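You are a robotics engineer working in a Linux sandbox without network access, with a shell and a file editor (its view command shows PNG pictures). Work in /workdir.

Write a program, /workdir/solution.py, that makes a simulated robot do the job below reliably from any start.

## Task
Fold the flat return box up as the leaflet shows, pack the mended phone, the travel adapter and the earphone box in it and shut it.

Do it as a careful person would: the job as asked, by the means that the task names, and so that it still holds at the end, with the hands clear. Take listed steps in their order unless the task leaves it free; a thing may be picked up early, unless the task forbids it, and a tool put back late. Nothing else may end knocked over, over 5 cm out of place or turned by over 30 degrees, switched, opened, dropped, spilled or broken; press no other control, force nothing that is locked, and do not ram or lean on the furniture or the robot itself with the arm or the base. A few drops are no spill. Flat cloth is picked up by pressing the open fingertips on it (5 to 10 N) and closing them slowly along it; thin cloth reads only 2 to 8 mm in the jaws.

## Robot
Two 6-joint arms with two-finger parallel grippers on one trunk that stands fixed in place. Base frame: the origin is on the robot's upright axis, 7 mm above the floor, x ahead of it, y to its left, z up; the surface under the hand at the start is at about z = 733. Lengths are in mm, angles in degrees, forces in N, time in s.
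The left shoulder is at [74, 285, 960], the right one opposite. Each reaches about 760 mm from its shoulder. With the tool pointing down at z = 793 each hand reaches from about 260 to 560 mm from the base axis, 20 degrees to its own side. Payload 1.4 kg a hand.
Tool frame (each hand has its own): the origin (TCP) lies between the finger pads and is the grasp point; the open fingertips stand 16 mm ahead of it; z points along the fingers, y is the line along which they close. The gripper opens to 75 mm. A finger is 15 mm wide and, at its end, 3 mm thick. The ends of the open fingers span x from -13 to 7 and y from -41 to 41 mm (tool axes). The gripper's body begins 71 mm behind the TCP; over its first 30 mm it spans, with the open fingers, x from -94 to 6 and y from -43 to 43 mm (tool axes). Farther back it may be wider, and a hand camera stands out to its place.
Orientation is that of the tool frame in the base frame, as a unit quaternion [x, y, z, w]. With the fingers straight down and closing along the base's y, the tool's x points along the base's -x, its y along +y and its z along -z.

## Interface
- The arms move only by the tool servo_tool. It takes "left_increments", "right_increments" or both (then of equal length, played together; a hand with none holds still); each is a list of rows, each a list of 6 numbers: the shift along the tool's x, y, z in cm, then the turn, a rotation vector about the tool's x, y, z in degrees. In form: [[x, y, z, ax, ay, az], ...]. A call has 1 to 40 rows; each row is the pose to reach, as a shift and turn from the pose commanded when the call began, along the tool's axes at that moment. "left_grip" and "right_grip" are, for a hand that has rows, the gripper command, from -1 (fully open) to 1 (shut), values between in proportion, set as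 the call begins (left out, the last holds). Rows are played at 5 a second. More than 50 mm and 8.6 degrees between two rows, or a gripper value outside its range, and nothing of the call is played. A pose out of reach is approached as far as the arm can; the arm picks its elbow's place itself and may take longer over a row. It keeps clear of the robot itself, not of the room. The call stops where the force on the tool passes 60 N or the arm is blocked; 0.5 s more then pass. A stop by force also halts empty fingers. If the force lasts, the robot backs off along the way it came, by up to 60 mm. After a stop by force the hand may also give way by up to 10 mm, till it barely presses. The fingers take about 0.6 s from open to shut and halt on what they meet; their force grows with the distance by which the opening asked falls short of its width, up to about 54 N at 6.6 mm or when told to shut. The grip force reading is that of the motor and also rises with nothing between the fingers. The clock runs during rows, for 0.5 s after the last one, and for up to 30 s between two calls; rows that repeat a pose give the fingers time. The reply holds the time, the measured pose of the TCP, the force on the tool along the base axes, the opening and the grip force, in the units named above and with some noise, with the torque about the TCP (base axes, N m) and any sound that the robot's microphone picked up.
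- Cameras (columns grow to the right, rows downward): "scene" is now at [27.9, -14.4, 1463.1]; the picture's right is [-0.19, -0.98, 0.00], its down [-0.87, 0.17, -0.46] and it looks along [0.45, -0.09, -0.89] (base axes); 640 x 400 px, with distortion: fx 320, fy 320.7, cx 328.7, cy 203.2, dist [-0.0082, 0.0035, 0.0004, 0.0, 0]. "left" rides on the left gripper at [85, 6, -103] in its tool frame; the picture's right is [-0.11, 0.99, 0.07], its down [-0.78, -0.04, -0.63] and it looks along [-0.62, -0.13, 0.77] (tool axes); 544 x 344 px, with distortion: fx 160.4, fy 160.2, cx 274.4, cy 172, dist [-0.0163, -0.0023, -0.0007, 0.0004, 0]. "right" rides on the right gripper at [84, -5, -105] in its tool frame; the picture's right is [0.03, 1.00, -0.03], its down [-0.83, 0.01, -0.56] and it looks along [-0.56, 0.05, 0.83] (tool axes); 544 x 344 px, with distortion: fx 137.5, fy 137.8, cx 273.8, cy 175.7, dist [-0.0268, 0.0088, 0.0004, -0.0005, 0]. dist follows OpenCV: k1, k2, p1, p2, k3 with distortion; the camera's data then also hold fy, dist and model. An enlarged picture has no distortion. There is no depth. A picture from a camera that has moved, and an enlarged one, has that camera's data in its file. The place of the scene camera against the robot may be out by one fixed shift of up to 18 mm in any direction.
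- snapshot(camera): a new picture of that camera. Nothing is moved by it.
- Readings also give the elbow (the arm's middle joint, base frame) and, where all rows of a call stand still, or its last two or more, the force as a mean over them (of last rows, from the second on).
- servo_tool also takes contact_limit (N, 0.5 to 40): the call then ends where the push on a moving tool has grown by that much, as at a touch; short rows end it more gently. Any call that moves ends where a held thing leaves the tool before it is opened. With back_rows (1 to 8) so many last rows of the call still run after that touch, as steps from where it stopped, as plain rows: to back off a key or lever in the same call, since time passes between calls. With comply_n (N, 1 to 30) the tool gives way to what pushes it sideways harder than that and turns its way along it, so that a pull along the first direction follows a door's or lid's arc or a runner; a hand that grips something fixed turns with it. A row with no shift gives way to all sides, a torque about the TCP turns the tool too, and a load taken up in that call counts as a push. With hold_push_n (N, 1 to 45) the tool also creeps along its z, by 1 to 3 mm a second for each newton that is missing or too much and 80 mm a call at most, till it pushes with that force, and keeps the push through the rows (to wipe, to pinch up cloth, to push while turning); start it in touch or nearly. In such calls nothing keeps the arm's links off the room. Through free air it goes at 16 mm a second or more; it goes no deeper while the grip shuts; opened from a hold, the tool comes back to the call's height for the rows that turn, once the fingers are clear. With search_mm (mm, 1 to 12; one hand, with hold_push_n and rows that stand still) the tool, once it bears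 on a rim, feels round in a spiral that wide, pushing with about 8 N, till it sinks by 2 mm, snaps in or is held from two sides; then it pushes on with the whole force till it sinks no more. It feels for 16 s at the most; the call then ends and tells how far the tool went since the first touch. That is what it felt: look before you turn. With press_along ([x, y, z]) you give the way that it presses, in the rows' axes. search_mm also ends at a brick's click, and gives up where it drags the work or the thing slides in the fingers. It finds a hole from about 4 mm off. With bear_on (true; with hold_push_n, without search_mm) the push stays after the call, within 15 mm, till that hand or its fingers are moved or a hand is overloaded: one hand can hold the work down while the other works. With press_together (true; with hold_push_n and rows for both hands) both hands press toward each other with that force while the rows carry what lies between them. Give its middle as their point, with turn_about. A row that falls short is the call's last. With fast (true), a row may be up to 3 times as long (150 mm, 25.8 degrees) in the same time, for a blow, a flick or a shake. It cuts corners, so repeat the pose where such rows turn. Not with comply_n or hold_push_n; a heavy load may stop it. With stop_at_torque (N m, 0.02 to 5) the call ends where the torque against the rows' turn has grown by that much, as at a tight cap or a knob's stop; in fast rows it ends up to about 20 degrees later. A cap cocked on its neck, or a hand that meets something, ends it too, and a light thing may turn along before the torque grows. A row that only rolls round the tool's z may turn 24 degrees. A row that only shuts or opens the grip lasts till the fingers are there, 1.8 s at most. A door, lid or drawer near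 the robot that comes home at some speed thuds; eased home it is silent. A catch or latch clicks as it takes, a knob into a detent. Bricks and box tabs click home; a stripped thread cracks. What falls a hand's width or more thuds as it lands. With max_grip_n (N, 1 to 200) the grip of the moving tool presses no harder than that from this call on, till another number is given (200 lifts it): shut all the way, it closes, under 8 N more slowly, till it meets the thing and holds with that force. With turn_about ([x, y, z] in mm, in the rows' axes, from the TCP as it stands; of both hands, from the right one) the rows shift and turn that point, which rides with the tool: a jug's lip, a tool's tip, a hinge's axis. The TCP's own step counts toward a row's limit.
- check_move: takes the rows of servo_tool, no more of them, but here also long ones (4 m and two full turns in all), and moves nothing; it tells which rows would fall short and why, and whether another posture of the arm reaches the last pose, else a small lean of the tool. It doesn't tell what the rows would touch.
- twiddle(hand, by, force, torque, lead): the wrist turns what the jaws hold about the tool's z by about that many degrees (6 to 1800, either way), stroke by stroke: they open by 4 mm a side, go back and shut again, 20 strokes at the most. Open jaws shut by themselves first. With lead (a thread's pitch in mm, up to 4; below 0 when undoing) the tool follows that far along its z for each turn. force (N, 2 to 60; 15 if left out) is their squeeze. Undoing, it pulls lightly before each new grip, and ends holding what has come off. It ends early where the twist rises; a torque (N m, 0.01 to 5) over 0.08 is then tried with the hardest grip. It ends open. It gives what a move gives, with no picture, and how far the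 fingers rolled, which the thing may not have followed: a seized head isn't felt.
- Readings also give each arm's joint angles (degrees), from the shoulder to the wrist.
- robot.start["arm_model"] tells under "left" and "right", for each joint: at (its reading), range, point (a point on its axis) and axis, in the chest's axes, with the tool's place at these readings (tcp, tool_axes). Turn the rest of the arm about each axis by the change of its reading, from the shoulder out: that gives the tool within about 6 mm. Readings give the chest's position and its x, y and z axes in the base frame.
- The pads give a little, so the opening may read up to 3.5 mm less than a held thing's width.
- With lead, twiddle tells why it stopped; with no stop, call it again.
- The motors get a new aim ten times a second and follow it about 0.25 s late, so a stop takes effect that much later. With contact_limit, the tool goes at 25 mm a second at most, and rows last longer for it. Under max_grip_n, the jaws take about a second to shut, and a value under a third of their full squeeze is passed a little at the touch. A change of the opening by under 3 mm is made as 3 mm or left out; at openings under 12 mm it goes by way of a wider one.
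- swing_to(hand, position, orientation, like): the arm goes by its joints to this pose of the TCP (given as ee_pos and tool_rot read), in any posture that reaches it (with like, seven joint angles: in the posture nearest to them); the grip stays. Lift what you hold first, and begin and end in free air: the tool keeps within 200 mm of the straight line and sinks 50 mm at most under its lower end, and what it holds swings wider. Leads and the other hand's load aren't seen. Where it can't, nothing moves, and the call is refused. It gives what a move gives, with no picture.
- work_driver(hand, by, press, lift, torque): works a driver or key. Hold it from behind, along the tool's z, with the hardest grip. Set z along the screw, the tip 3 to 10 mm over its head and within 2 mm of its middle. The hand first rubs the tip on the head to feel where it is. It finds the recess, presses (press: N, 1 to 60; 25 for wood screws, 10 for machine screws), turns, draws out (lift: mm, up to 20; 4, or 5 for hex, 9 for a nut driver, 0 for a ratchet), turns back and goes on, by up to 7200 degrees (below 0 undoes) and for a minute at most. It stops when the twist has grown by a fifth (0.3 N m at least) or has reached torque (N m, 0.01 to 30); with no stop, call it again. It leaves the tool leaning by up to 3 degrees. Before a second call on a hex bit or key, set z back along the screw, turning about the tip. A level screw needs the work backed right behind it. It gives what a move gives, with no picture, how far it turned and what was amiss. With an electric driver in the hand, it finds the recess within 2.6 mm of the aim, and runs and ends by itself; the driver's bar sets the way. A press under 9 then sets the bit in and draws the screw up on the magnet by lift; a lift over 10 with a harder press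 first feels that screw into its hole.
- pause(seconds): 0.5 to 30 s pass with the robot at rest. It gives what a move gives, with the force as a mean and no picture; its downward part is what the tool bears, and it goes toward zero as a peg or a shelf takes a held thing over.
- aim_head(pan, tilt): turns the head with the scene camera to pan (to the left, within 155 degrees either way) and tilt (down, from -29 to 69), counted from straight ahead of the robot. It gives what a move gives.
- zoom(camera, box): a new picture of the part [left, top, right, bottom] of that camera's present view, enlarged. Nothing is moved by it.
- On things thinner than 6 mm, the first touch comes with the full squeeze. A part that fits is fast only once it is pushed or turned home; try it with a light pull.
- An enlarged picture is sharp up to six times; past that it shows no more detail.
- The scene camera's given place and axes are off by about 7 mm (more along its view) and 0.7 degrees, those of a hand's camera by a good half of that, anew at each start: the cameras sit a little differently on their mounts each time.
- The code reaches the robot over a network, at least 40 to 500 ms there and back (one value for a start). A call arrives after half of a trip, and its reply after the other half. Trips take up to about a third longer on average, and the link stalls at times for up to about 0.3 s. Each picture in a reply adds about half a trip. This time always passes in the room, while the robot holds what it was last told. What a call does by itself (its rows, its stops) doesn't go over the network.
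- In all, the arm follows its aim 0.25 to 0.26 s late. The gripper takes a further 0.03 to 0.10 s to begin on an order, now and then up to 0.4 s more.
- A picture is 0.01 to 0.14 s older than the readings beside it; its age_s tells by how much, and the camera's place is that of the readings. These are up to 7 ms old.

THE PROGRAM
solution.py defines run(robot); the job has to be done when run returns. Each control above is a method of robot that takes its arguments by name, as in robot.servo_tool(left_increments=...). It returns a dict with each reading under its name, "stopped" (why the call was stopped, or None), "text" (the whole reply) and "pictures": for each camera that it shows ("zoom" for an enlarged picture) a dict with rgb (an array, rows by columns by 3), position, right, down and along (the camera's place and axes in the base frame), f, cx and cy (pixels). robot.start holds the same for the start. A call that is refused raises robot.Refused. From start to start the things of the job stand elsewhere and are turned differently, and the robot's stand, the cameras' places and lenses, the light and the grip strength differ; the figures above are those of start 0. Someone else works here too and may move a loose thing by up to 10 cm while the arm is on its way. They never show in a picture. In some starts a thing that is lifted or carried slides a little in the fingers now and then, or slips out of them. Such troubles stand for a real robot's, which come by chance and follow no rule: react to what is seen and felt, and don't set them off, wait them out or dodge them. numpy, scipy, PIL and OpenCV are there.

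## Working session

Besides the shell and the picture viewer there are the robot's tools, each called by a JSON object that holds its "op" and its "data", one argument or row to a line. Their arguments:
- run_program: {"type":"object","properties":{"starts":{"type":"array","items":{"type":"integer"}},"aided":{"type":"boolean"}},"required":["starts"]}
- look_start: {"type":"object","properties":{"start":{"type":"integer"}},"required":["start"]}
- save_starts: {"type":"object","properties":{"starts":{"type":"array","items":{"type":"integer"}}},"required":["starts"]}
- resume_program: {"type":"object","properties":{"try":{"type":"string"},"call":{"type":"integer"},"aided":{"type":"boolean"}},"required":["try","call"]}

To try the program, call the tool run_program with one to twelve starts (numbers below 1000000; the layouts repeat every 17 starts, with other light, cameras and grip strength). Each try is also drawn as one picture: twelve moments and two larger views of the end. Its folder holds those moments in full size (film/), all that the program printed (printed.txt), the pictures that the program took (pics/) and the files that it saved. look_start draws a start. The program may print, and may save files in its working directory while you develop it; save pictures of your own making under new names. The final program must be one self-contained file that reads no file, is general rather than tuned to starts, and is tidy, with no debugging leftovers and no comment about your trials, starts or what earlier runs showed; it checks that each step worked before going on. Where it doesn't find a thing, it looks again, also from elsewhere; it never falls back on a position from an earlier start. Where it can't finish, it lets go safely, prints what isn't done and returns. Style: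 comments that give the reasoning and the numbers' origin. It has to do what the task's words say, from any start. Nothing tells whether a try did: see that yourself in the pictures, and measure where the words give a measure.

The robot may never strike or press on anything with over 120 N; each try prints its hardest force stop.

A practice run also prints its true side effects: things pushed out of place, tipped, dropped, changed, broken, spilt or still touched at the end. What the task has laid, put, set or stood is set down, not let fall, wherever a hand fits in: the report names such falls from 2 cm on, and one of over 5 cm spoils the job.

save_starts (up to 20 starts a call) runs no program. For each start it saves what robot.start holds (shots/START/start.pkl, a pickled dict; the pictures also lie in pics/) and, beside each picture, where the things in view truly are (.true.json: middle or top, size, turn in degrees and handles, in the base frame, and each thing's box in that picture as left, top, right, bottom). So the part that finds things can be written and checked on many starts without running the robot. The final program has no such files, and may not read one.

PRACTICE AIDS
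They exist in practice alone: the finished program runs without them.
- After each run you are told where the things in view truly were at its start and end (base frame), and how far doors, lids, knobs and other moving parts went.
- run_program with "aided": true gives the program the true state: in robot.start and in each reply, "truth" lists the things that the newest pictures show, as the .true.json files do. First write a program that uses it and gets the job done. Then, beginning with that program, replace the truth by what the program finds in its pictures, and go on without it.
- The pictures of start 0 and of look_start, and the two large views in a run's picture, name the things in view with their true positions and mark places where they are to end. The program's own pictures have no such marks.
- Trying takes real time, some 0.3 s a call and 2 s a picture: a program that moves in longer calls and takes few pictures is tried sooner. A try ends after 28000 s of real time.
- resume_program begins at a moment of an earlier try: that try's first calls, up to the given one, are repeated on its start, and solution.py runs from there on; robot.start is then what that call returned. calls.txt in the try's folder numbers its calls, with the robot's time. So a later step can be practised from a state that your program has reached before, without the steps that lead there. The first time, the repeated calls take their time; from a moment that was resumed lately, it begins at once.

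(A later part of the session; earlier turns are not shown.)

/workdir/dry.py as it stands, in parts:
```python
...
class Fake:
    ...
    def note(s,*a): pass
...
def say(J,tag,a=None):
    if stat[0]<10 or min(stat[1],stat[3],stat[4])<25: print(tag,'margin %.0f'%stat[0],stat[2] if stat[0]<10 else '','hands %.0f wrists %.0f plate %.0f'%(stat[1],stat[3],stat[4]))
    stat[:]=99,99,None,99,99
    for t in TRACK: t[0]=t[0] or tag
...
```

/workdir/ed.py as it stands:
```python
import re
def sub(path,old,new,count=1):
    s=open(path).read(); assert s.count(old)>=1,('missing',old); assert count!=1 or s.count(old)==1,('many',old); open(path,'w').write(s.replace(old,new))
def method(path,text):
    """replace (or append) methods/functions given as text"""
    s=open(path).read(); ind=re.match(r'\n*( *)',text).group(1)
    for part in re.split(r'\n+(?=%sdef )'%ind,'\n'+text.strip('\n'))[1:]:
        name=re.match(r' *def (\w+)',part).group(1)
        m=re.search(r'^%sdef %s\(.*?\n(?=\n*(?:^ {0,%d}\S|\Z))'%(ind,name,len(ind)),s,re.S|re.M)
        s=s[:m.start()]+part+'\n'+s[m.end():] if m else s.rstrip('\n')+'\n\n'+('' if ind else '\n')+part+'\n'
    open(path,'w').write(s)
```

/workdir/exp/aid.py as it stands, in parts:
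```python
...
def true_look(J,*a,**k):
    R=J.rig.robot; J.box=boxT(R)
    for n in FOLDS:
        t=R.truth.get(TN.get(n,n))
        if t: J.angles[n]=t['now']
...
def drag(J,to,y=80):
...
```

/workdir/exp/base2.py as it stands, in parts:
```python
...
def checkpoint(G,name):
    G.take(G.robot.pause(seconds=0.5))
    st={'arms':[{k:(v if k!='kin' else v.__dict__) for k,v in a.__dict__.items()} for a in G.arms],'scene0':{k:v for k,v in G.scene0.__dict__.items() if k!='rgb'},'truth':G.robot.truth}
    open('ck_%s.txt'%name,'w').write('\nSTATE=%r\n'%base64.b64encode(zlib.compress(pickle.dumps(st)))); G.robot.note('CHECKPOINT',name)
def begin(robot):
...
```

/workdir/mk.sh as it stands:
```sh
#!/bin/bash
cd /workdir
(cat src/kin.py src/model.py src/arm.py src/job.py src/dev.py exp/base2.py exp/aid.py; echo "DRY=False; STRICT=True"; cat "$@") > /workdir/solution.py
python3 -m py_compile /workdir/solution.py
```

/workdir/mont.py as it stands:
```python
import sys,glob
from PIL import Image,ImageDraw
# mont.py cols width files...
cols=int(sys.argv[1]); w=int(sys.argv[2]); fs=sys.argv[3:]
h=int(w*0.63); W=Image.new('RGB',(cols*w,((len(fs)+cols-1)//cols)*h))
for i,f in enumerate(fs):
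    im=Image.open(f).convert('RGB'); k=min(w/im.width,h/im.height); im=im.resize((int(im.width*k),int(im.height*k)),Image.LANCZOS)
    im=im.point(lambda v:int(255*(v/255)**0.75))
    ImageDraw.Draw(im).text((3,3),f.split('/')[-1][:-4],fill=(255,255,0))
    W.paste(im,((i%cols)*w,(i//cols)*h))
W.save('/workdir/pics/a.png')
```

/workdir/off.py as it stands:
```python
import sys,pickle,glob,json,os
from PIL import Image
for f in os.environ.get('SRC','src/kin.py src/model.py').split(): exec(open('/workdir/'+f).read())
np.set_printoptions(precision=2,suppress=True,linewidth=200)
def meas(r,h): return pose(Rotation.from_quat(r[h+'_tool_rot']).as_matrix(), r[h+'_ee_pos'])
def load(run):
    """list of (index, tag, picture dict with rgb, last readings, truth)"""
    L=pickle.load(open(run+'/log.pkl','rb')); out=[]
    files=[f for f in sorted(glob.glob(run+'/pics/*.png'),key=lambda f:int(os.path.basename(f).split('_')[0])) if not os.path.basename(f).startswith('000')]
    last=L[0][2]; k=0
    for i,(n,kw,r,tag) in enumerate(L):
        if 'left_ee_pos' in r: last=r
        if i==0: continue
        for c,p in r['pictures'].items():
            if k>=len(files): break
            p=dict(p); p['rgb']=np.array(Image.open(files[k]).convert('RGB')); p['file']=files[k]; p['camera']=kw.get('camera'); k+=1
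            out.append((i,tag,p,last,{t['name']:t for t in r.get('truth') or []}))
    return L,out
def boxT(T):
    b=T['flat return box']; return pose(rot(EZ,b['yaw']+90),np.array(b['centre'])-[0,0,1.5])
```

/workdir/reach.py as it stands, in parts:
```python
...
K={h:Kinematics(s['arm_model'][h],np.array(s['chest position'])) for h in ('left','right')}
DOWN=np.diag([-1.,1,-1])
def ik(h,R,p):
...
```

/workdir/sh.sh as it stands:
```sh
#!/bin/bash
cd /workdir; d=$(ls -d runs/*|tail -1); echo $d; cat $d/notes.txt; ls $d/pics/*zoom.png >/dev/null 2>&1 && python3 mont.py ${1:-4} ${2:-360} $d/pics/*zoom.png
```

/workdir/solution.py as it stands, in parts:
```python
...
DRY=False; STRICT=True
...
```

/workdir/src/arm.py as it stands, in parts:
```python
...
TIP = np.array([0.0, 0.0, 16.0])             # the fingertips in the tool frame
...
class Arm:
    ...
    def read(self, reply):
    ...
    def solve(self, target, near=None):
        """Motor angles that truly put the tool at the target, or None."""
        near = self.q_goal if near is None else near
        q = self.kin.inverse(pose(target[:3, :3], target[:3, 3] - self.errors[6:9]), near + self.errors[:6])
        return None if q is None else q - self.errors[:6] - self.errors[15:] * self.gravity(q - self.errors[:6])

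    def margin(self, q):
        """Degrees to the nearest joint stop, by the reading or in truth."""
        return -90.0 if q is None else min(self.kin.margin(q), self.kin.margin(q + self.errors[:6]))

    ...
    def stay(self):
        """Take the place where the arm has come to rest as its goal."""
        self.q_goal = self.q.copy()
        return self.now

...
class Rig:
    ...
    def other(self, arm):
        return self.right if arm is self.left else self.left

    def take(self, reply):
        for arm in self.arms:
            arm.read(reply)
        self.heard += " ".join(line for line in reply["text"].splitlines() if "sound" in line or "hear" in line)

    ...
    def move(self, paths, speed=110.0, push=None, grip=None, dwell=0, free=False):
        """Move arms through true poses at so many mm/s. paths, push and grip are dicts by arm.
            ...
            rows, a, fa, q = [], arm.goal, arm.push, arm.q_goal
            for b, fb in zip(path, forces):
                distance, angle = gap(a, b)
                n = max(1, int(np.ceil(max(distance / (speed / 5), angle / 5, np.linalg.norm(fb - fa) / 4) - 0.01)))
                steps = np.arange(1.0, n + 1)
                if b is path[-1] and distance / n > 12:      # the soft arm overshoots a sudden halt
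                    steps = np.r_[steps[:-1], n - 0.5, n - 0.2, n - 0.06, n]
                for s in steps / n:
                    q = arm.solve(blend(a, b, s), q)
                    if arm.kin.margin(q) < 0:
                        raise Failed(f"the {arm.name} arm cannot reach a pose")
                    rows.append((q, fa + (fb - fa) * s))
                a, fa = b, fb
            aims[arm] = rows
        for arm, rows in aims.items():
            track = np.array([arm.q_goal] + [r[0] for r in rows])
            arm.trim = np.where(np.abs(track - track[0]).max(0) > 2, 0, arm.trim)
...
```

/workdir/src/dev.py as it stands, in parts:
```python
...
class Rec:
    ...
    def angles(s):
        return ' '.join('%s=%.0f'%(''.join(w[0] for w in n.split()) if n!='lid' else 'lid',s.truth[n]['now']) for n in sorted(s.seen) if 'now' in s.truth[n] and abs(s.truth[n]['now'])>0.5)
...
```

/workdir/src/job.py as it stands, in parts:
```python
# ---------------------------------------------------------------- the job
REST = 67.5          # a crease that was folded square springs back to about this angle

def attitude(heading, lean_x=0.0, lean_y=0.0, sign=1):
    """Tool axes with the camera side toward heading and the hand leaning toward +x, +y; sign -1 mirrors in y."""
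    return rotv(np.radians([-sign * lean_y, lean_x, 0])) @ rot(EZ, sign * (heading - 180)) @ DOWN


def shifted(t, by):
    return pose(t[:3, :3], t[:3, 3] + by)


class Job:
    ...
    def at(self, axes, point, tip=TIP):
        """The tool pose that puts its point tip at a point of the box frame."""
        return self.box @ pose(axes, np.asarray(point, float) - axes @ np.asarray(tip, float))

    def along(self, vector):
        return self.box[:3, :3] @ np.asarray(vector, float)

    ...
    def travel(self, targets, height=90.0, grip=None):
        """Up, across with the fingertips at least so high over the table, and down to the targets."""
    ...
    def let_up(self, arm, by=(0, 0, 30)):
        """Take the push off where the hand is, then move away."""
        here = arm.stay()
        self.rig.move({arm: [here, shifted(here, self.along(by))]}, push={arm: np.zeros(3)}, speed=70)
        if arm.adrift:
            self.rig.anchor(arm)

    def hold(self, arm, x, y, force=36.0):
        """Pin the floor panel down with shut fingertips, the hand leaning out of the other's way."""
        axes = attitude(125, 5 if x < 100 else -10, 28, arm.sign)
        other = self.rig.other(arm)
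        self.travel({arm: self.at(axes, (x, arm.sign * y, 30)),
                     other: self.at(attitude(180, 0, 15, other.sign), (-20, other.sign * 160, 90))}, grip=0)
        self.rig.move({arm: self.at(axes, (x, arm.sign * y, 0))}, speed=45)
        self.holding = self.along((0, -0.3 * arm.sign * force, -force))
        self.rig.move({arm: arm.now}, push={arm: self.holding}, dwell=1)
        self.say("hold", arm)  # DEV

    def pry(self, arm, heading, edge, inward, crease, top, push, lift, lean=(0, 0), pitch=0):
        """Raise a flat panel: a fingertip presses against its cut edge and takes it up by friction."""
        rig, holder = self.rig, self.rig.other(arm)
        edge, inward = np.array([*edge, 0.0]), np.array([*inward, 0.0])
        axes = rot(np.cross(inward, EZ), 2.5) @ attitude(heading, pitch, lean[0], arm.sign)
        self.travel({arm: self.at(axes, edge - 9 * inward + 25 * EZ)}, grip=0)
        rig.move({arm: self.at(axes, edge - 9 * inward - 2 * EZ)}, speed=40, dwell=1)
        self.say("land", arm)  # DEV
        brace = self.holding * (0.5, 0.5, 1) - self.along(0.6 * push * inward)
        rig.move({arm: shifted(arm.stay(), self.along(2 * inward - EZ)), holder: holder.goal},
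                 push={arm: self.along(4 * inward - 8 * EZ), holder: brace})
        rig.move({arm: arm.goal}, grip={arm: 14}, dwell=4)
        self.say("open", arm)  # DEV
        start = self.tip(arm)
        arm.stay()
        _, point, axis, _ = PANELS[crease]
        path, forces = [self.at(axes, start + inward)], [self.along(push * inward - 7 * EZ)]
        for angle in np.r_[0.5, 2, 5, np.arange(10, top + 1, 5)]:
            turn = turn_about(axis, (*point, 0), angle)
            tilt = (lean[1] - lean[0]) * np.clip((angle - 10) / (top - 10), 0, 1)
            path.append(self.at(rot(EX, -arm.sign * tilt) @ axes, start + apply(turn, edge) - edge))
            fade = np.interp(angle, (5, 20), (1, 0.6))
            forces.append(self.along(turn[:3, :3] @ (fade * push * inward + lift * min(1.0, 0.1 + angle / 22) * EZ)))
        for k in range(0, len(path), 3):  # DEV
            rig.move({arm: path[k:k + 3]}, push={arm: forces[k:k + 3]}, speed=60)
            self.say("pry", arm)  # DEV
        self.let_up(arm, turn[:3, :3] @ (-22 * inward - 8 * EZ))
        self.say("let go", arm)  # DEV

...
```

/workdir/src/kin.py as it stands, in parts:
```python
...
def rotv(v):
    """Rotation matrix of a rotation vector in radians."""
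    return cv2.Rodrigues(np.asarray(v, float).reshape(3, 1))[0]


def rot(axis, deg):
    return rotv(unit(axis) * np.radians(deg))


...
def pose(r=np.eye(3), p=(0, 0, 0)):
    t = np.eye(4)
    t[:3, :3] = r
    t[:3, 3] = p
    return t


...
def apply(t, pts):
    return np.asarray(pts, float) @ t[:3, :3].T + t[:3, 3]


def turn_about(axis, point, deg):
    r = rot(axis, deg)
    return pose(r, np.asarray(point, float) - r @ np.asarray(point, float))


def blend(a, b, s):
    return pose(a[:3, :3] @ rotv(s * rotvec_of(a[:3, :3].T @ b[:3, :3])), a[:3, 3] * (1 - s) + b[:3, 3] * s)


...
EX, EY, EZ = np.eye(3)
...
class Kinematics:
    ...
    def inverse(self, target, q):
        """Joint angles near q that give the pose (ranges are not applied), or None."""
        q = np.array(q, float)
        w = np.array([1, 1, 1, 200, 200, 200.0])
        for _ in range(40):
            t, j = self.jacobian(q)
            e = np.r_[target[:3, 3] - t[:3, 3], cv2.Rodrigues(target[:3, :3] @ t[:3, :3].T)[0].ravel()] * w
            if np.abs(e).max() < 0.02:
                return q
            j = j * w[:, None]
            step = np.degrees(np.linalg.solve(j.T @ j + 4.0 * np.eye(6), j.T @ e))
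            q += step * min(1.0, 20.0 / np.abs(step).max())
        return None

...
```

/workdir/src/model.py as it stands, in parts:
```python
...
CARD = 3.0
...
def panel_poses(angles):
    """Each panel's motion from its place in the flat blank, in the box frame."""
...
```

{"op": "resume_program", "data": {
  "try": "032_start4",
  "call": 153,
  "aided": true
}}

```text
start 4: the program ran to its end; ended at 509 s after 26 calls; force stops 0; side effects: pb box lid is still touched; picture: runs/033_start4/film.png
truly, at the start (base frame, mm): flat return box middle [418.0, -38.0, 739.0], turned -88.0 degrees; mended phone middle [517.0, 209.0, 746.0], turned -16.0 degrees; flat return box inside top [419.0, -38.0, 741.0], turned -88.0 degrees; travel adapter middle [469.0, -274.0, 749.0], turned 77.0 degrees; earphone box middle [380.0, -263.0, 748.0], turned -22.0 degrees; flat return box left front ear middle [316.0, 74.0, 739.0], turned to -0.0 degrees (shut 90.0, open 0.0); flat return box inner wall middle [266.0, -43.0, 739.0], turned to -0.0 degrees (shut 90.0, open 0.0); flat return box right front ear middle [324.0, -157.0, 739.0], turned to -0.0 degrees (shut 90.0, open 0.0); flat return box wall top middle [294.0, -42.0, 739.0], turned to -0.0 degrees (shut 90.0, open 0.0); flat return box front wall middle [322.0, -41.0, 739.0], turned to -0.0 degrees (shut 90.0, open 0.0); flat return box right side middle [422.0, -154.0, 739.0], turned to 0.0 degrees (shut 90.0, open 0.0); flat return box left side middle [414.0, 78.0, 739.0], turned to 0.0 degrees (shut 90.0, open 0.0); flat return box right back ear middle [518.0, -151.0, 739.0], turned to 0.0 degrees (shut 90.0, open 0.0); blue charging lead middle [332.0, 285.0, 740.0]; narrow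 blue plug middle [436.0, 229.0, 742.0], turned -76.0 degrees; flat return box left back ear middle [509.0, 81.0, 739.0], turned to 0.0 degrees (shut 90.0, open 0.0)
truly, at the end (base frame, mm): flat return box middle [347.0, -13.0, 739.0], turned -90.0 degrees; mended phone middle [517.0, 209.0, 746.0], turned -16.0 degrees; flat return box inside top [349.0, -13.0, 741.0], turned -90.0 degrees; travel adapter middle [469.0, -274.0, 749.0], turned 77.0 degrees; earphone box middle [380.0, -263.0, 748.0], turned -22.0 degrees; flat return box lid middle [534.0, -14.0, 739.0], turned to 0.1 degrees (shut 90.0, open 0.0); flat return box left lid wing middle [538.0, 69.0, 757.0], turned to 103.6 degrees (shut 90.0, open 0.0); flat return box right lid wing middle [537.0, -119.0, 739.0], turned to 0.2 degrees (shut 90.0, open 0.0); flat return box back wall middle [443.0, -13.0, 739.0], turned to -0.1 degrees (shut 90.0, open 0.0); flat return box right back ear middle [419.0, -78.0, 764.0], turned to 82.3 degrees (shut 90.0, open 0.0); flat return box lid flap middle [621.0, -14.0, 739.0], turned to 0.1 degrees (shut 90.0, open 0.0); flat return box left back ear middle [419.0, 52.0, 764.0], turned to 83.4 degrees (shut 90.0, open 0.0); narrow blue plug middle [436.0, 229.0, 742.0], turned -76.0 degrees; flat return box right side middle [347.0, -105.0, 764.0], turned to 88.7 degrees (shut 90.0, open 0.0); flat return box left side middle [347.0, 79.0, 764.0], turned to 88.7 degrees (shut 90.0, open 0.0); flat return box inner wall middle [282.0, -12.0, 765.0], turned to 98.0 degrees (shut 90.0, open 0.0)
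truly, parts that move: flat return box left front ear turns from 90 (shut) to 0 (open) degrees: -0 at the start, -0 to -0 on the way, -0 at the end; flat return box inner wall turns from 90 (shut) to 0 (open) degrees: -0 at the start, -0 to 98 on the way, 98 at the end; flat return box right front ear turns from 90 (shut) to 0 (open) degrees: -0 at the start, -0 to -0 on the way, -0 at the end; flat return box wall top turns from 90 (shut) to 0 (open) degrees: -0 at the start, -0 to 81.2 on the way, 81.1 at the end; flat return box front wall turns from 90 (shut) to 0 (open) degrees: -0 at the start, -0 to 89.5 on the way, 89.5 at the end; flat return box right side turns from 90 (shut) to 0 (open) degrees: 0 at the start, 0 to 88.8 on the way, 88.7 at the end; flat return box left side turns from 90 (shut) to 0 (open) degrees: 0 at the start, 0 to 88.8 on the way, 88.7 at the end; flat return box right back ear turns from 90 (shut) to 0 (open) degrees: 0 at the start, 0 to 82.3 on the way, 82.3 at the end
```

```bash
cd /workdir && ./sh.sh 3 420 | tail -9
```

```text
[12] pry l 179,120,31 F -3,10,4 w13 llw=48  
[13] let go l 180,141,45 F 2,-1,-1 w14 llw=22  
[15] wing l 190,79,35 F -2,3,1 w14 llw=111  
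[16] wing l 188,52,17 F -3,2,4 w14 llw=158  
[17] wing l 187,51,8 F -4,0,13 w14 llw=172  
[21] free l 188,135,35 F 3,-0,-1 w14 llw=102  
[22] hard l 181,69,-4 F -2,3,31 w13 llw=172  
[25] free l 189,135,35 F 3,-1,-1 w14 llw=104  
[26] later l 189,135,35 F 4,-0,-0 w14   
```

```bash
cd /workdir && cat > /tmp/p.py <<'E'
from ed import *
method('src/job.py','''
    def fold_wing(self, arm, top=160):
        s, name = arm.sign, arm.name + " wing"
        if self.angles[name] < 15:
            self.pry(arm, 180, (182, s * 127.7), (0, -s), name, 55, 12.0, 5.5, pitch=-10)

        def place(angle, radius=27.0):
            return self.at(attitude(180, -12, np.clip(65 - 0.3 * angle, 20, 35), s),
                           (195, s * 87.2, CARD / 2) + rot(EX, s * angle) @ (0, s * radius, -3))
        self.travel({arm: place(9, 55)}, height=0)
        steps = [(12, 36, 0, 0), (25, 30, 4, 3), (45, 27, 3, 5), (70, 27, 1, 5), (95, 27, 1, 5), (115, 27, 1, 5), (138, 27, 1, 5), (top, 27, 0, 5)]
        self.rig.move({arm: [place(a, r) for a, r, _, _ in steps]},
                      push={arm: [self.along(rot(EX, s * a) @ (0, -s * inward, turning)) for a, _, inward, turning in steps]}, speed=45)
        self.say("wing", arm)  # DEV
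        self.rig.move({arm: [place(110), place(80), place(50, 35), place(40, 60)]}, push={arm: np.zeros(3)}, speed=70)
        self.say("wing free", arm)  # DEV

    def fold_flap(self, arm):
        s = arm.sign
        if self.angles["flap"] < 15:
            self.pry(arm, 166, (282, s * 74.9), (-0.24, -s * 0.97), "flap", 60, 18.0, 8.0, pitch=-27)

        def place(angle, radius=40.0):
            if angle <= 90:
                point = rot(-EY, angle) @ (radius, 0, 0) + (9, 0, -11)
            else:
                point = rot(-EY, angle) @ (radius - 12, 0, -5)
            return self.at(attitude(180, -22, np.interp(angle, (90, 170), (35, 25)), s), point + (253.5, s * 50, CARD / 2))
        self.travel({arm: place(20, 52)}, height=55, grip=0)
        steps = [(22, 0, 0), (30, 4, 3), (45, 4, 5), (70, 2, 6), (90, 1, 6), (115, 1, 7), (140, 1, 7), (160, 0, 8), (178, 0, 14)]
        self.rig.move({arm: [place(a) for a, _, _ in steps]},
                      push={arm: [self.along(rot(-EY, a) @ (-inward, 0, turning)) for a, inward, turning in steps]}, speed=45)
        self.say("flap", arm)  # DEV
        self.rig.take(self.rig.robot.pause(seconds=5))
        self.rig.move({arm: [place(120), place(90, 50), place(80, 75)]}, push={arm: np.zeros(3)}, speed=70)
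        self.say("flap free", arm)  # DEV

    def behind_lid(self, arm, back, lid, y=66, off=-6):
        """The pose with the fingertips on the lid's outer face, and the lid's inward normal."""
        panel = panel_poses({"back": back, "lid": lid})["lid"]
        lean = np.interp(back + lid, (95, 160), (52, 25))
        return self.at(attitude(180, -5, lean, arm.sign), apply(panel, (200, arm.sign * y, off))), self.along(panel[:3, 2])

    def raise_back(self, arm):
        rig, s = self.rig, arm.sign

        def place(angle, up=0):
            panel = panel_poses({"back": angle})["lid"]
            return self.at(attitude(180, -15 - 0.7 * angle, 0, s), apply(panel, (185, s * 86, 18 + up)))
        self.travel({arm: place(0)}, grip=30, height=60)
        rig.move({arm: arm.goal}, grip={arm: 0}, dwell=4)
        rig.move({arm: [place(a) for a in (10, 25, 40, 55)]}, push={arm: self.along((-1, 0, 2))}, speed=60)
        self.say("lift", arm)  # DEV
        rig.move({arm: [place(a) for a in (40, 27)]}, push={arm: np.zeros(3)}, speed=60)
        rig.move({arm: arm.goal}, grip={arm: 25}, dwell=3)
        rig.move({arm: [place(27, 40), shifted(place(27, 40), self.along((0, s * 70, 0)))]})
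        self.say("lifted", arm)  # DEV
        self.travel({arm: self.behind_lid(arm, 12, 0, 115)[0]}, height=0, grip=0)
        steps = [self.behind_lid(arm, *a) for a in ((12, 0, 72), (25, 0), (45, 0), (65, 0), (80, 0), (92, 8))]
        rig.move({arm: [t for t, _ in steps]}, push={arm: [2 * n * (k > 0) for k, (_, n) in enumerate(steps)]}, speed=60)
        self.say("back", arm)  # DEV
        rig.take(rig.robot.pause(seconds=5))
        rig.move({arm: [self.behind_lid(arm, *a)[0] for a in ((65, 0), (40, 0), (40, 0, 125))]}, push={arm: np.zeros(3)})
        self.say("back free", arm)  # DEV

    def shut(self, arm):
        rig, s, stop = self.rig, arm.sign, self.rig.other(arm)
        axes = attitude(180, -15, 30, -s)
        self.travel({stop: self.at(axes, (-68, -s * 60, 68))}, grip=0)
        rig.move({stop: self.at(axes, (-68, -s * 60, 51))}, speed=35)
        rig.move({stop: stop.stay()}, push={stop: -20 * EZ}, dwell=1)
        self.say("stop", stop)  # DEV
        for part in (((38, 0), (60, 0), (75, 0), (90, 5)), ((90, 25), (90, 45)), None, ((90, 60),), ((90, 72),), ((90, 82),), ((90, 92),)):
            if part is None:
                self.let_up(stop, (-10, -s * 70, 25))
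                self.pic(half=130)  # DEV
                continue
            steps = [self.behind_lid(arm, *a) for a in part]
            rig.move({arm: [t for t, _ in steps]}, push={arm: [(2 * n - 1.5 * EZ) * (sum(a) > 60) for a, (_, n) in zip(part, steps)]}, speed=50)
            self.say("shut", arm)  # DEV
        for force in (8, 16, 30):
            rig.move({arm: arm.stay()}, push={arm: -force * EZ}, dwell=2)
            self.say("press", arm)  # DEV
        self.pic(half=130)  # DEV
        self.let_up(arm, (0, s * 40, 80))
        self.pic(half=130)  # DEV
        self.say("free", arm)  # DEV
''')
sub('src/job.py','''        for k in range(0, len(path), 3):  # DEV
            rig.move({arm: path[k:k + 3]}, push={arm: forces[k:k + 3]}, speed=60)
            self.say("pry", arm)  # DEV
''','''        for k in range(0, len(path), 3):
            rig.move({arm: path[k:k + 3]}, push={arm: forces[k:k + 3]}, speed=60)
        self.say("pry", arm)  # DEV
''')
sub('src/job.py','''        self.say("land", arm)  # DEV
''','')
E
PYTHONPATH=. python3 /tmp/p.py
cat > exp/e11.py <<'E'

def main(robot):
    G=begin(robot); L,R=G.arms; J=Job(G); true_look(J)
    def look(p=(200,0,10),half=110): J.pic(p,half); true_look(J); J.say('look')
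    if J.angles['left wing']<50:
        drag(J,pose(np.eye(3),(295,-10,J.box[2,3])),50); robot.snapshot(camera='scene'); true_look(J); robot.note(J.box[:3,3])
        for a in (R,L):
            J.hold(G.other(a),185,25); true_look(J); J.fold_wing(a); look((200,a.sign*80,10),60)
            if a is R: J.let_up(L)
        checkpoint(G,'wings')
    if J.angles['flap']<50:
        J.fold_flap(L); look(); J.let_up(R); checkpoint(G,'flap')
        if J.angles['flap']<50 and not DRY: return
    if J.angles['back']<40:
        J.hold(R,-10,10); true_look(J); J.raise_back(L); J.let_up(R); checkpoint(G,'back'); true_look(J)
        if J.angles['back']<40 and not DRY: return
    J.shut(L)
E
./mk.sh exp/e11.py runs/032_start4/ck_near.txt; python3 dry.py
```

```text
pry margin 46  hands 45 wrists 20 plate 99
wing margin 45  hands 20 wrists 27 plate 99
wing margin 36  hands 20 wrists 99 plate 99
pry margin 44  hands 19 wrists 18 plate 99
let go margin 47  hands 19 wrists 56 plate 99
flap margin 35  hands 15 wrists 99 plate 99
flap free margin 58  hands 19 wrists 99 plate 99
lift margin 35  hands 24 wrists 34 plate 60
lifted margin 50  hands 24 wrists 57 plate 60
stop margin 19  hands 99 wrists 99 plate 0
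shut margin 37  hands 99 wrists 99 plate 0
shut margin 43  hands 99 wrists 99 plate 0
shut margin 13  hands 99 wrists 99 plate 0
shut margin 52  hands 99 wrists 99 plate 0
shut margin 50  hands 99 wrists 99 plate 0
shut margin 48  hands 99 wrists 99 plate 0
press margin 48  hands 99 wrists 99 plate 0
press margin 48  hands 99 wrists 99 plate 0
press margin 48  hands 99 wrists 99 plate 0
free margin 48  hands 99 wrists 99 plate 0
dry ok
```

```bash
cd /workdir && sed -i 's/axes = attitude(180, -15, 30, -s)/axes = attitude(115, 8, 32, -s)/' src/job.py && ./mk.sh exp/e11.py runs/032_start4/ck_near.txt; python3 dry.py | tail -6
```

```text
shut margin 48  hands 99 wrists 99 plate 21
press margin 48  hands 99 wrists 99 plate 21
press margin 48  hands 99 wrists 99 plate 18
press margin 48  hands 99 wrists 99 plate 5
free margin 48  hands 99 wrists 99 plate 15
dry ok
```

```bash
cd /workdir && sed -i 's/attitude(180, -5, lean, arm.sign)/attitude(180, -5 + lid \/ 6, lean, arm.sign)/' src/job.py && ./mk.sh exp/e11.py runs/032_start4/ck_near.txt; python3 dry.py | tail -3
```

```text
press margin 48  hands 99 wrists 99 plate 21
free margin 31  hands 99 wrists 99 plate 21
dry ok
```

{"op": "resume_program", "data": {
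  "try": "032_start4",
  "call": 153,
  "aided": true
}}

```text
start 4: the program ran to its end; ended at 495 s after 47 calls; force stops 0; side effects: pb box lid is still touched; picture: runs/034_start4/film.png
truly, at the start (base frame, mm): flat return box middle [418.0, -38.0, 739.0], turned -88.0 degrees; mended phone middle [517.0, 209.0, 746.0], turned -16.0 degrees; flat return box inside top [419.0, -38.0, 741.0], turned -88.0 degrees; travel adapter middle [469.0, -274.0, 749.0], turned 77.0 degrees; earphone box middle [380.0, -263.0, 748.0], turned -22.0 degrees; flat return box left front ear middle [316.0, 74.0, 739.0], turned to -0.0 degrees (shut 90.0, open 0.0); flat return box inner wall middle [266.0, -43.0, 739.0], turned to -0.0 degrees (shut 90.0, open 0.0); flat return box right front ear middle [324.0, -157.0, 739.0], turned to -0.0 degrees (shut 90.0, open 0.0); flat return box wall top middle [294.0, -42.0, 739.0], turned to -0.0 degrees (shut 90.0, open 0.0); flat return box front wall middle [322.0, -41.0, 739.0], turned to -0.0 degrees (shut 90.0, open 0.0); flat return box right side middle [422.0, -154.0, 739.0], turned to 0.0 degrees (shut 90.0, open 0.0); flat return box left side middle [414.0, 78.0, 739.0], turned to 0.0 degrees (shut 90.0, open 0.0); flat return box right back ear middle [518.0, -151.0, 739.0], turned to 0.0 degrees (shut 90.0, open 0.0); blue charging lead middle [332.0, 285.0, 740.0]; narrow blue plug middle [436.0, 229.0, 742.0], turned -76.0 degrees; flat return box left back ear middle [509.0, 81.0, 739.0], turned to 0.0 degrees (shut 90.0, open 0.0)
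truly, at the end (base frame, mm): flat return box middle [300.0, -12.0, 739.0], turned -90.0 degrees; mended phone middle [517.0, 209.0, 746.0], turned -16.0 degrees; flat return box inside top [301.0, -12.0, 741.0], turned -90.0 degrees; travel adapter middle [469.0, -274.0, 749.0], turned 77.0 degrees; earphone box middle [380.0, -263.0, 748.0], turned -22.0 degrees; flat return box lid middle [487.0, -12.0, 739.0], turned to 0.0 degrees (shut 90.0, open 0.0); flat return box right lid wing middle [490.0, -101.0, 758.0], turned to 83.4 degrees (shut 90.0, open 0.0); flat return box back wall middle [396.0, -12.0, 739.0], turned to -0.0 degrees (shut 90.0, open 0.0); flat return box left lid wing middle [490.0, 77.0, 758.0], turned to 83.3 degrees (shut 90.0, open 0.0); flat return box lid flap middle [573.0, -12.0, 739.0], turned to 0.1 degrees (shut 90.0, open 0.0); flat return box right back ear middle [371.0, -77.0, 764.0], turned to 82.3 degrees (shut 90.0, open 0.0); flat return box left back ear middle [371.0, 52.0, 764.0], turned to 83.4 degrees (shut 90.0, open 0.0); flat return box right side middle [300.0, -104.0, 764.0], turned to 88.7 degrees (shut 90.0, open 0.0); narrow blue plug middle [436.0, 229.0, 742.0], turned -76.0 degrees; flat return box left side middle [300.0, 80.0, 764.0], turned to 88.7 degrees (shut 90.0, open 0.0); flat return box inner wall middle [235.0, -12.0, 765.0], turned to 98.0 degrees (shut 90.0, open 0.0)
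truly, parts that move: flat return box left front ear turns from 90 (shut) to 0 (open) degrees: -0 at the start, -0 to -0 on the way, -0 at the end; flat return box inner wall turns from 90 (shut) to 0 (open) degrees: -0 at the start, -0 to 98 on the way, 98 at the end; flat return box right front ear turns from 90 (shut) to 0 (open) degrees: -0 at the start, -0 to -0 on the way, -0 at the end; flat return box wall top turns from 90 (shut) to 0 (open) degrees: -0 at the start, -0 to 81.1 on the way, 81.1 at the end; flat return box front wall turns from 90 (shut) to 0 (open) degrees: -0 at the start, -0 to 89.5 on the way, 89.5 at the end; flat return box right side turns from 90 (shut) to 0 (open) degrees: 0 at the start, 0 to 88.7 on the way, 88.7 at the end; flat return box left side turns from 90 (shut) to 0 (open) degrees: 0 at the start, 0 to 88.7 on the way, 88.7 at the end; flat return box right back ear turns from 90 (shut) to 0 (open) degrees: 0 at the start, 0 to 82.3 on the way, 82.3 at the end
```

```bash
cd /workdir && ./sh.sh 3 420
```

```text
runs/034_start4
[4] drag l -57,58,3 F 5,-0,5 w0 fw=90 iw=98 lbe=83 ls=89 rbe=82 rs=89 wt=81 BOX -45,0,0,0,0 
[4] drag r -61,-54,3 F 4,-0,6 w0  BOX -45,0,0,0,0 
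[6] [300.0, -12.0, 737.5]
[9] hold l 173,28,-7 F -0,11,31 w0   
[13] open r 179,-136,-1 F -1,-5,10 w13   
[18] pry r 180,-118,33 F -0,-8,3 w13 rlw=52  
[19] let go r 179,-138,46 F 2,0,-0 w14 rlw=30  
[21] wing r 192,-70,8 F -2,-4,5 w14 rlw=161  
[22] wing free r 194,-134,36 F 1,1,-1 w14 rlw=84  
[23] look   
[27] hold r 173,-28,-6 F 1,-7,30 w0   
[31] open l 178,136,-3 F -3,6,11 w12   
[36] pry l 180,83,41 F -2,2,-0 w14 llw=63 rlw=83  
[37] let go l 179,101,54 F 2,-1,-0 w14 llw=43  
[39] wing l 193,74,5 F -3,4,4 w14 llw=161  
[40] wing free l 193,134,36 F 3,-0,-1 w14 llw=83  
[41] look   
[42] CHECKPOINT wings
[46] open l 279,90,1 F -2,5,11 w13   
[47] STOP None ['row 2 (row 2: the arm would meet the other arm; short by 5.0 mm and 1.0 degrees)']
EXC Failed('stop') run:766 main:882 fold_flap:671 pry:574 move:452 play:417
```

```bash
cd /workdir && cat > /tmp/r.py <<'E'
exec(open('reach.py').read().split("if __name__")[0])
def attitude(heading, lean_x=0.0, lean_y=0.0, sign=1):
    return rotv(np.radians([-sign * lean_y, lean_x, 0])) @ rot(EZ, sign * (heading - 180)) @ DOWN
for x in (560,580,600):
  for hd in (90,180):
    print(x,hd,[(ly,next((lx for lx in range(10,-50,-2) if K['left'].margin(ik('left',attitude(hd,lx,ly),(x,55,765)))>5),None)) for ly in (0,15,30,45,60)])
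E
python3 /tmp/r.py; cat ortho.py | head -20
```

```text
560 90 [(0, -12), (15, -4), (30, 2), (45, 6), (60, 10)]
560 180 [(0, -16), (15, -10), (30, -6), (45, -2), (60, 0)]
580 90 [(0, -18), (15, -8), (30, -2), (45, 2), (60, 6)]
580 180 [(0, -22), (15, -14), (30, -10), (45, -6), (60, -4)]
600 90 [(0, -22), (15, -14), (30, -6), (45, -2), (60, 0)]
600 180 [(0, -26), (15, -20), (30, -14), (45, -12), (60, -10)]
import json,numpy as np,cv2
def ortho(f,c,yaw,z,xr=(-200,300),yr=(-170,170),k=3.6):
    cam=json.load(open(f+'.json')); im=cv2.imread(f+'.png')
    xs=np.arange(xr[0],xr[1],1/k); ys=np.arange(yr[1],yr[0],-1/k)
    X,Y=np.meshgrid(xs,ys); a=np.radians(yaw)
    P=np.stack([c[0]+X*np.cos(a)-Y*np.sin(a),c[1]+X*np.sin(a)+Y*np.cos(a),X*0+z],-1)-cam['position']
    d=P@cam['along']; u=P@cam['right']/d*cam['f']+cam['cx']; v=P@cam['down']/d*cam['f']+cam['cy']
    return cv2.remap(im,u.astype('f4'),v.astype('f4'),cv2.INTER_CUBIC)
if __name__=='__main__':
    o=ortho('runs/002_start2/pics/008_zoom',(473,-197),-21.7,740)
    for n in ['009','010']:
        p=ortho(f'runs/002_start2/pics/{n}_zoom',(473,-197),-21.7,740); m=cv2.erode((p.sum(2)>0).astype('u1'),np.ones((9,9)))>0; o[m]=p[m]
    k=3.6
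    for x in range(-200,300,20):
        cv2.putText(o,str(x),(int((x+200)*k)-10,14),0,.45,(0,255,255))
        for y in range(-160,170,20):
            cv2.circle(o,(int((x+200)*k),int((170-y)*k)),1,(0,0,255),-1)
    for y in range(-160,170,20): cv2.putText(o,str(y),(0,int((170-y)*k)),0,.45,(0,255,255))
    cv2.imwrite('pics/a.png',o)
```

```bash
cd /workdir && cat > /tmp/p.py <<'E'
from ed import *
sub('src/job.py','self.pry(arm, 166, (282, s * 74.9), (-0.24, -s * 0.97), "flap", 60, 18.0, 8.0, pitch=-27)','self.pry(arm, 90, (293.5, s * 52), (-1, 0), "flap", 60, 15.0, 7.5, (30, 30), pitch=-3)')
sub('src/job.py','attitude(180, -22, np.interp(angle, (90, 170), (35, 25)), s)','attitude(90, -6, 30, s)')
sub('src/job.py','(radius, 0, 0) + (9, 0, -11)','(radius, 0, 0) + (7, 0, -11)')
sub('src/job.py','25 * EZ)}, grip=0)','25 * EZ)}, height=65, grip=0)')
E
PYTHONPATH=. python3 /tmp/p.py; ./mk.sh exp/e11.py runs/034_start4/ck_wings.txt; python3 dry.py | grep -v "plate 21"
```

```text
['main:882', 'fold_flap:671', 'pry:556', 'travel:530'] ('left', array([559.,  81., 816.]), None)
```

```bash
cd /workdir && cat > /tmp/r.py <<'E'
exec(open('reach.py').read().split("if __name__")[0])
print(K['left'].range.tolist())
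for x in range(480,570,10): 
    q=ik('left',DOWN,(x,300,765)); print(x-60,None if q is None else np.round(q))
E
python3 /tmp/r.py
```

```text
[[-148.0, 173.0], [-88.0, 118.0], [2.0, 175.0], [-88.0, 88.0], [2.0, 178.0], [-118.0, 118.0]]
420 [-0. 53. 73. 54. 90. -0.]
430 [-0. 56. 69. 56. 90. -0.]
440 [-0. 58. 64. 58. 90. -0.]
450 [-0. 61. 58. 61. 90. -0.]
460 [-0. 64. 52. 64. 90. -0.]
470 [-0. 68. 44. 68. 90. -0.]
480 [-0. 73. 35. 72. 90. -0.]
490 None
500 None
```

```bash
cd /workdir && cat > /tmp/p.py <<'E'
from ed import *
sub('src/arm.py','''    def margin(self, q):
        """Degrees to the nearest joint stop, by''','''    def reach(self, target, near):
        """Like solve, but far out the fingers point outward as much as it takes to keep the elbow bent."""
        tip = apply(target, TIP)
        across = np.cross(tip - self.kin.point[0], EZ)
        for tilt in np.arange(0, 40, 1.5):
            q = self.solve(turn_about(across, tip, tilt) @ target, near)
            if q is not None and q[2] > 38:
                return q
        return None

    def margin(self, q):
        """Degrees to the nearest joint stop, by''')
sub('src/arm.py','q = arm.solve(blend(a, b, s), q)','q = arm.reach(blend(a, b, s), q)')
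sub('src/kin.py','for _ in range(40):','for _ in range(20):')
E
PYTHONPATH=. python3 /tmp/p.py; ./mk.sh exp/e11.py runs/034_start4/ck_wings.txt; python3 dry.py | grep -v "plate 21"
```

```text
Traceback (most recent call last):
  File "/workdir/dry.py", line 62, in <module>
    try: main(Fake()); print('dry ok')
         ~~~~^^^^^^^^
  File "<string>", line 892, in main
  File "<string>", line 681, in fold_flap
  File "<string>", line 568, in pry
AttributeError: 'Job' object has no attribute 'holding'. Did you mean: 'fold_wing'?
```

```bash
cd /workdir && cat > /tmp/p.py <<'E'
from ed import *
sub('src/job.py','REST = 67.5          # a crease that was folded square springs back to about this angle','HOLD = 36.0          # N on the card: with a friction of 0.45 on the table it withstands the prying finger')
sub('src/job.py','def hold(self, arm, x, y, force=36.0):','def hold(self, arm, x, y):')
sub('src/job.py','''        self.holding = self.along((0, -0.3 * arm.sign * force, -force))
        self.rig.move({arm: arm.now}, push={arm: self.holding}, dwell=1)''','''        self.rig.move({arm: arm.now}, push={arm: HOLD * self.along((0, -0.3 * arm.sign, -1))}, dwell=1)''')
sub('src/job.py','brace = self.holding * (0.5, 0.5, 1) -','brace = HOLD * self.along((0, -0.15 * holder.sign, -1)) -')
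E
PYTHONPATH=. python3 /tmp/p.py; ./mk.sh exp/e11.py runs/034_start4/ck_wings.txt; python3 dry.py | grep -v "plate 21"; grep -n pause runs/034_start4/calls.txt | tail -1
```

```text
open margin 28  hands 12 wrists 99 plate 99
pry margin 35  hands 12 wrists 56 plate 99
let go margin 35  hands 14 wrists 99 plate 99
flap margin 32  hands 2 wrists 48 plate 99
flap free margin 30  hands 1 wrists 57 plate 99
hold margin 30  hands 4 wrists 99 plate 51
lift margin 34  hands 24 wrists 33 plate 64
lifted margin 51  hands 24 wrists 56 plate 64
stop margin 38  hands 99 wrists 99 plate 17
shut margin 37  hands 99 wrists 99 plate 17
shut margin 42  hands 99 wrists 99 plate 17
shut margin 32  hands 99 wrists 99 plate 24
dry ok
195:195 484.2 s pause
```

```bash
cd /workdir && cat > /tmp/p.py <<'E'
from ed import *
sub('src/job.py','attitude(90, -6, 30, s), point + (253.5, s * 50, CARD / 2))','attitude(np.interp(angle, (30, 115), (100, 165)), -6, 30, s), point + (253.5, s * 55, CARD / 2))')
sub('src/job.py','(293.5, s * 52)','(293.5, s * 58)')
sub('src/job.py','[place(120), place(90, 50), place(80, 75)]','[place(120), shifted(place(120), self.along((35, 0, 15))), shifted(place(120), self.along((35, 0, 45)))]')
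E
PYTHONPATH=. python3 /tmp/p.py; ./mk.sh exp/e11.py runs/034_start4/ck_wings.txt; python3 dry.py | head -6
```

```text
open margin 28  hands 17 wrists 99 plate 99
pry margin 34  hands 16 wrists 99 plate 99
let go margin 35  hands 17 wrists 99 plate 99
flap margin 32  hands 18 wrists 99 plate 99
lift margin 34  hands 24 wrists 33 plate 64
lifted margin 51  hands 24 wrists 56 plate 64
```

{"op": "resume_program", "data": {
  "try": "034_start4",
  "call": 195,
  "aided": true
}}

```text
start 4: the program ran to its end; ended at 579 s after 32 calls; force stops 0; side effects: none; picture: runs/035_start4/film.png
truly, at the start (base frame, mm): flat return box middle [418.0, -38.0, 739.0], turned -88.0 degrees; mended phone middle [517.0, 209.0, 746.0], turned -16.0 degrees; flat return box inside top [419.0, -38.0, 741.0], turned -88.0 degrees; travel adapter middle [469.0, -274.0, 749.0], turned 77.0 degrees; earphone box middle [380.0, -263.0, 748.0], turned -22.0 degrees; flat return box left front ear middle [316.0, 74.0, 739.0], turned to -0.0 degrees (shut 90.0, open 0.0); flat return box inner wall middle [266.0, -43.0, 739.0], turned to -0.0 degrees (shut 90.0, open 0.0); flat return box right front ear middle [324.0, -157.0, 739.0], turned to -0.0 degrees (shut 90.0, open 0.0); flat return box wall top middle [294.0, -42.0, 739.0], turned to -0.0 degrees (shut 90.0, open 0.0); flat return box front wall middle [322.0, -41.0, 739.0], turned to -0.0 degrees (shut 90.0, open 0.0); flat return box right side middle [422.0, -154.0, 739.0], turned to 0.0 degrees (shut 90.0, open 0.0); flat return box left side middle [414.0, 78.0, 739.0], turned to 0.0 degrees (shut 90.0, open 0.0); flat return box right back ear middle [518.0, -151.0, 739.0], turned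 to 0.0 degrees (shut 90.0, open 0.0); blue charging lead middle [332.0, 285.0, 740.0]; narrow blue plug middle [436.0, 229.0, 742.0], turned -76.0 degrees; flat return box left back ear middle [509.0, 81.0, 739.0], turned to 0.0 degrees (shut 90.0, open 0.0)
truly, at the end (base frame, mm): flat return box middle [294.0, -7.0, 739.0], turned -86.0 degrees; mended phone middle [517.0, 209.0, 746.0], turned -16.0 degrees; flat return box inside top [296.0, -7.0, 741.0], turned -86.0 degrees; earphone box middle [380.0, -263.0, 748.0], turned -22.0 degrees; flat return box left lid wing middle [443.0, 92.0, 825.0], turned to 83.3 degrees (shut 90.0, open 0.0); flat return box inner wall middle [229.0, -12.0, 765.0], turned to 98.0 degrees (shut 90.0, open 0.0); flat return box wall top middle [225.0, -12.0, 789.0], turned to 81.0 degrees (shut 90.0, open 0.0); flat return box front wall middle [222.0, -12.0, 764.0], turned to 89.5 degrees (shut 90.0, open 0.0); flat return box right front ear middle [230.0, -75.0, 764.0], turned to 89.7 degrees (shut 90.0, open 0.0); flat return box right side middle [300.0, -99.0, 764.0], turned to 88.7 degrees (shut 90.0, open 0.0); flat return box right back ear middle [367.0, -67.0, 764.0], turned to 88.0 degrees (shut 90.0, open 0.0); flat return box back wall middle [385.0, -1.0, 754.0], turned to 36.7 degrees (shut 90.0, open 0.0); flat return box left side middle [288.0, 85.0, 764.0], turned to 88.7 degrees (shut 90.0, open 0.0); flat return box lid middle [457.0, 4.0, 809.0], turned to 0.5 degrees (shut 90.0, open 0.0); flat return box lid flap middle [495.0, 6.0, 862.0], turned to 102.8 degrees (shut 90.0, open 0.0); flat return box left back ear middle [359.0, 62.0, 764.0], turned to 87.1 degrees (shut 90.0, open 0.0)
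truly, parts that move: flat return box left front ear turns from 90 (shut) to 0 (open) degrees: -0 at the start, -0 to -0 on the way, -0 at the end; flat return box inner wall turns from 90 (shut) to 0 (open) degrees: -0 at the start, -0 to 98 on the way, 98 at the end; flat return box right front ear turns from 90 (shut) to 0 (open) degrees: -0 at the start, -0 to 89.7 on the way, 89.7 at the end; flat return box wall top turns from 90 (shut) to 0 (open) degrees: -0 at the start, -0 to 81.1 on the way, 81 at the end; flat return box front wall turns from 90 (shut) to 0 (open) degrees: -0 at the start, -0 to 89.5 on the way, 89.5 at the end; flat return box right side turns from 90 (shut) to 0 (open) degrees: 0 at the start, 0 to 88.7 on the way, 88.7 at the end; flat return box left side turns from 90 (shut) to 0 (open) degrees: 0 at the start, 0 to 88.7 on the way, 88.7 at the end; flat return box right back ear turns from 90 (shut) to 0 (open) degrees: 0 at the start, 0 to 88.6 on the way, 88 at the end
```

```bash
cd /workdir && ./sh.sh 4 340
```

```text
runs/035_start4
[4] open l 303,60,3 F 6,-1,5 w13 iw=98 lbe=83 llw=83 ls=89 rbe=82 rlw=83 rs=89  
[9] pry l 255,59,42 F 6,1,9 w13 lf=88 wt=81  
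[10] let go l 273,59,58 F -4,1,-0 w14 lf=75  
[12] flap l 224,58,6 F 3,1,12 w0 llw=79 lf=172  
[14] flap free l 279,55,76 F 4,-1,0 w0 lf=102  
[15] look   
[17] CHECKPOINT flap
[20] hold r -15,-12,3 F 0,-9,30 w0 fw=90  
[23] lift l 126,97,98 F 4,-0,-6 w2 bw=60 lbe=87 llw=91 lid=-22 rbe=87 BOX -3,3,0,2,0 
[26] lifted l 145,155,102 F 2,-0,1 w25 bw=21 llw=83 lid=-7 BOX -3,3,0,2,0 
[28] back l 100,84,117 F 11,3,-4 w0 bw=78 lbe=88 lid=3 lf=120 rbe=89 BOX -5,5,0,4,0 
[30] back free l 176,124,81 F -1,-1,-0 w0 bw=37 lbe=87 lid=0 lf=103 rbe=88 BOX -5,6,0,4,0 
[32] CHECKPOINT back
```

```bash
cd /workdir && sed -i "s/J.angles\['back'\]<40/J.angles['back']<30/g" exp/e11.py && sed -i 's/for part in (((38, 0), (60, 0)/for part in (((25, 0, 125), (25, 0), (40, 0), (60, 0)/; s/(sum(a) > 60)/(a[0] > 50)/' src/job.py && ./mk.sh exp/e11.py runs/035_start4/ck_back.txt; python3 dry.py | head -6; grep -n pause runs/035_start4/calls.txt | tail -3
```

```text
stop margin 40  hands 99 wrists 99 plate 21
shut margin 37  hands 99 wrists 99 plate 21
shut margin 44  hands 99 wrists 99 plate 21
dry ok
212:212 532.3 s pause
224:224 570.6 s pause
227:227 578.8 s pause
```

{"op": "resume_program", "data": {
  "try": "035_start4",
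  "call": 227,
  "aided": true
}}

```text
start 4: the program ran to its end; ended at 613 s after 17 calls; force stops 0; side effects: pb box right side is still touched; pb box left side is still touched; pb box hangs over the edge; picture: runs/036_start4/film.png
truly, at the start (base frame, mm): flat return box middle [418.0, -38.0, 739.0], turned -88.0 degrees; mended phone middle [517.0, 209.0, 746.0], turned -16.0 degrees; flat return box inside top [419.0, -38.0, 741.0], turned -88.0 degrees; travel adapter middle [469.0, -274.0, 749.0], turned 77.0 degrees; earphone box middle [380.0, -263.0, 748.0], turned -22.0 degrees; flat return box left front ear middle [316.0, 74.0, 739.0], turned to -0.0 degrees (shut 90.0, open 0.0); flat return box inner wall middle [266.0, -43.0, 739.0], turned to -0.0 degrees (shut 90.0, open 0.0); flat return box right front ear middle [324.0, -157.0, 739.0], turned to -0.0 degrees (shut 90.0, open 0.0); flat return box wall top middle [294.0, -42.0, 739.0], turned to -0.0 degrees (shut 90.0, open 0.0); flat return box front wall middle [322.0, -41.0, 739.0], turned to -0.0 degrees (shut 90.0, open 0.0); flat return box right side middle [422.0, -154.0, 739.0], turned to 0.0 degrees (shut 90.0, open 0.0); flat return box left side middle [414.0, 78.0, 739.0], turned to 0.0 degrees (shut 90.0, open 0.0); flat return box right back ear middle [518.0, -151.0, 739.0], turned to 0.0 degrees (shut 90.0, open 0.0); blue charging lead middle [332.0, 285.0, 740.0]; narrow blue plug middle [436.0, 229.0, 742.0], turned -76.0 degrees; flat return box left back ear middle [509.0, 81.0, 739.0], turned to 0.0 degrees (shut 90.0, open 0.0)
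truly, at the end (base frame, mm): flat return box middle [164.0, -88.0, 739.0], turned -44.0 degrees; mended phone middle [517.0, 209.0, 746.0], turned -16.0 degrees; flat return box inside top [165.0, -86.0, 741.0], turned -44.0 degrees; travel adapter middle [469.0, -274.0, 749.0], turned 77.0 degrees; earphone box middle [380.0, -263.0, 748.0], turned -22.0 degrees; flat return box right side middle [230.0, -151.0, 764.0], turned to 89.5 degrees (shut 90.0, open 0.0); flat return box lid flap middle [317.0, 72.0, 838.0], turned to 102.7 degrees (shut 90.0, open 0.0); flat return box wall top middle [116.0, -137.0, 789.0], turned to 79.8 degrees (shut 90.0, open 0.0); flat return box front wall middle [114.0, -139.0, 764.0], turned to 89.5 degrees (shut 90.0, open 0.0); flat return box left lid wing middle [217.0, 96.0, 810.0], turned to 83.2 degrees (shut 90.0, open 0.0); flat return box lid middle [285.0, 38.0, 792.0], turned to -1.7 degrees (shut 90.0, open 0.0); flat return box right back ear middle [258.0, -82.0, 764.0], turned to 87.7 degrees (shut 90.0, open 0.0); blue charging lead middle [332.0, 285.0, 740.0]; flat return box right lid wing middle [345.0, -28.0, 810.0], turned to 83.3 degrees (shut 90.0, open 0.0); narrow blue plug middle [436.0, 229.0, 742.0], turned -76.0 degrees; flat return box back wall middle [228.0, -20.0, 751.0], turned to 28.3 degrees (shut 90.0, open 0.0)
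truly, parts that move: flat return box left front ear turns from 90 (shut) to 0 (open) degrees: -0 at the start, -0 to -0 on the way, -0 at the end; flat return box inner wall turns from 90 (shut) to 0 (open) degrees: -0 at the start, -0 to 99.2 on the way, 99.2 at the end; flat return box right front ear turns from 90 (shut) to 0 (open) degrees: -0 at the start, -0 to -0 on the way, -0 at the end; flat return box wall top turns from 90 (shut) to 0 (open) degrees: -0 at the start, -0 to 81.1 on the way, 79.8 at the end; flat return box front wall turns from 90 (shut) to 0 (open) degrees: -0 at the start, -0 to 89.5 on the way, 89.5 at the end; flat return box right side turns from 90 (shut) to 0 (open) degrees: 0 at the start, 0 to 89.5 on the way, 89.5 at the end; flat return box left side turns from 90 (shut) to 0 (open) degrees: 0 at the start, 0 to 89.2 on the way, 89.2 at the end; flat return box right back ear turns from 90 (shut) to 0 (open) degrees: 0 at the start, 0 to 89.3 on the way, 87.7 at the end
```

```bash
cd /workdir && ./sh.sh 3 430
```

```text
runs/036_start4
[3] stop r -85,-84,29 F -2,1,6 w0 bw=36 fw=90 iw=98 lbe=87 llw=83 lf=103 rbe=88 rs=89 wt=81  
[4] shut l 61,71,120 F 1,1,-0 w0 bw=84 lbe=89 ls=89 lid=6 rlw=83 BOX -14,5,1,11,1 
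[5] shut l 17,72,106 F -0,1,-1 w0 bw=86 rbe=89 BOX -44,13,0,30,0 
[8] shut l 7,69,97 F 1,1,2 w0 bw=54 iw=99 lbe=87 lid=3 rbe=88 wt=80 BOX -89,-29,1,30,16 
[9] shut l 10,60,90 F 2,2,6 w0 bw=58 lid=5 BOX -93,-32,0,32,8 
[10] shut l -4,66,66 F 1,1,3 w0 bw=52 lid=2 BOX -120,-58,0,42,0 
[11] shut l 2,68,57 F 1,4,6 w0 bw=48 BOX -125,-62,0,41,0 
[12] press l 12,75,48 F 0,4,5 w0 bw=44 BOX -126,-63,0,41,0 
[13] press l 27,94,21 F 2,2,2 w0 bw=34 lid=0 lf=111 rs=90 BOX -132,-69,0,41,0 
[14] press l 35,108,-1 F 0,3,22 w0 bw=27 lid=-2 lf=116 BOX -135,-72,0,42,0 
[17] free l 34,146,79 F 1,-1,-1 w0 bw=28 lf=103 BOX -135,-72,0,42,0 
```

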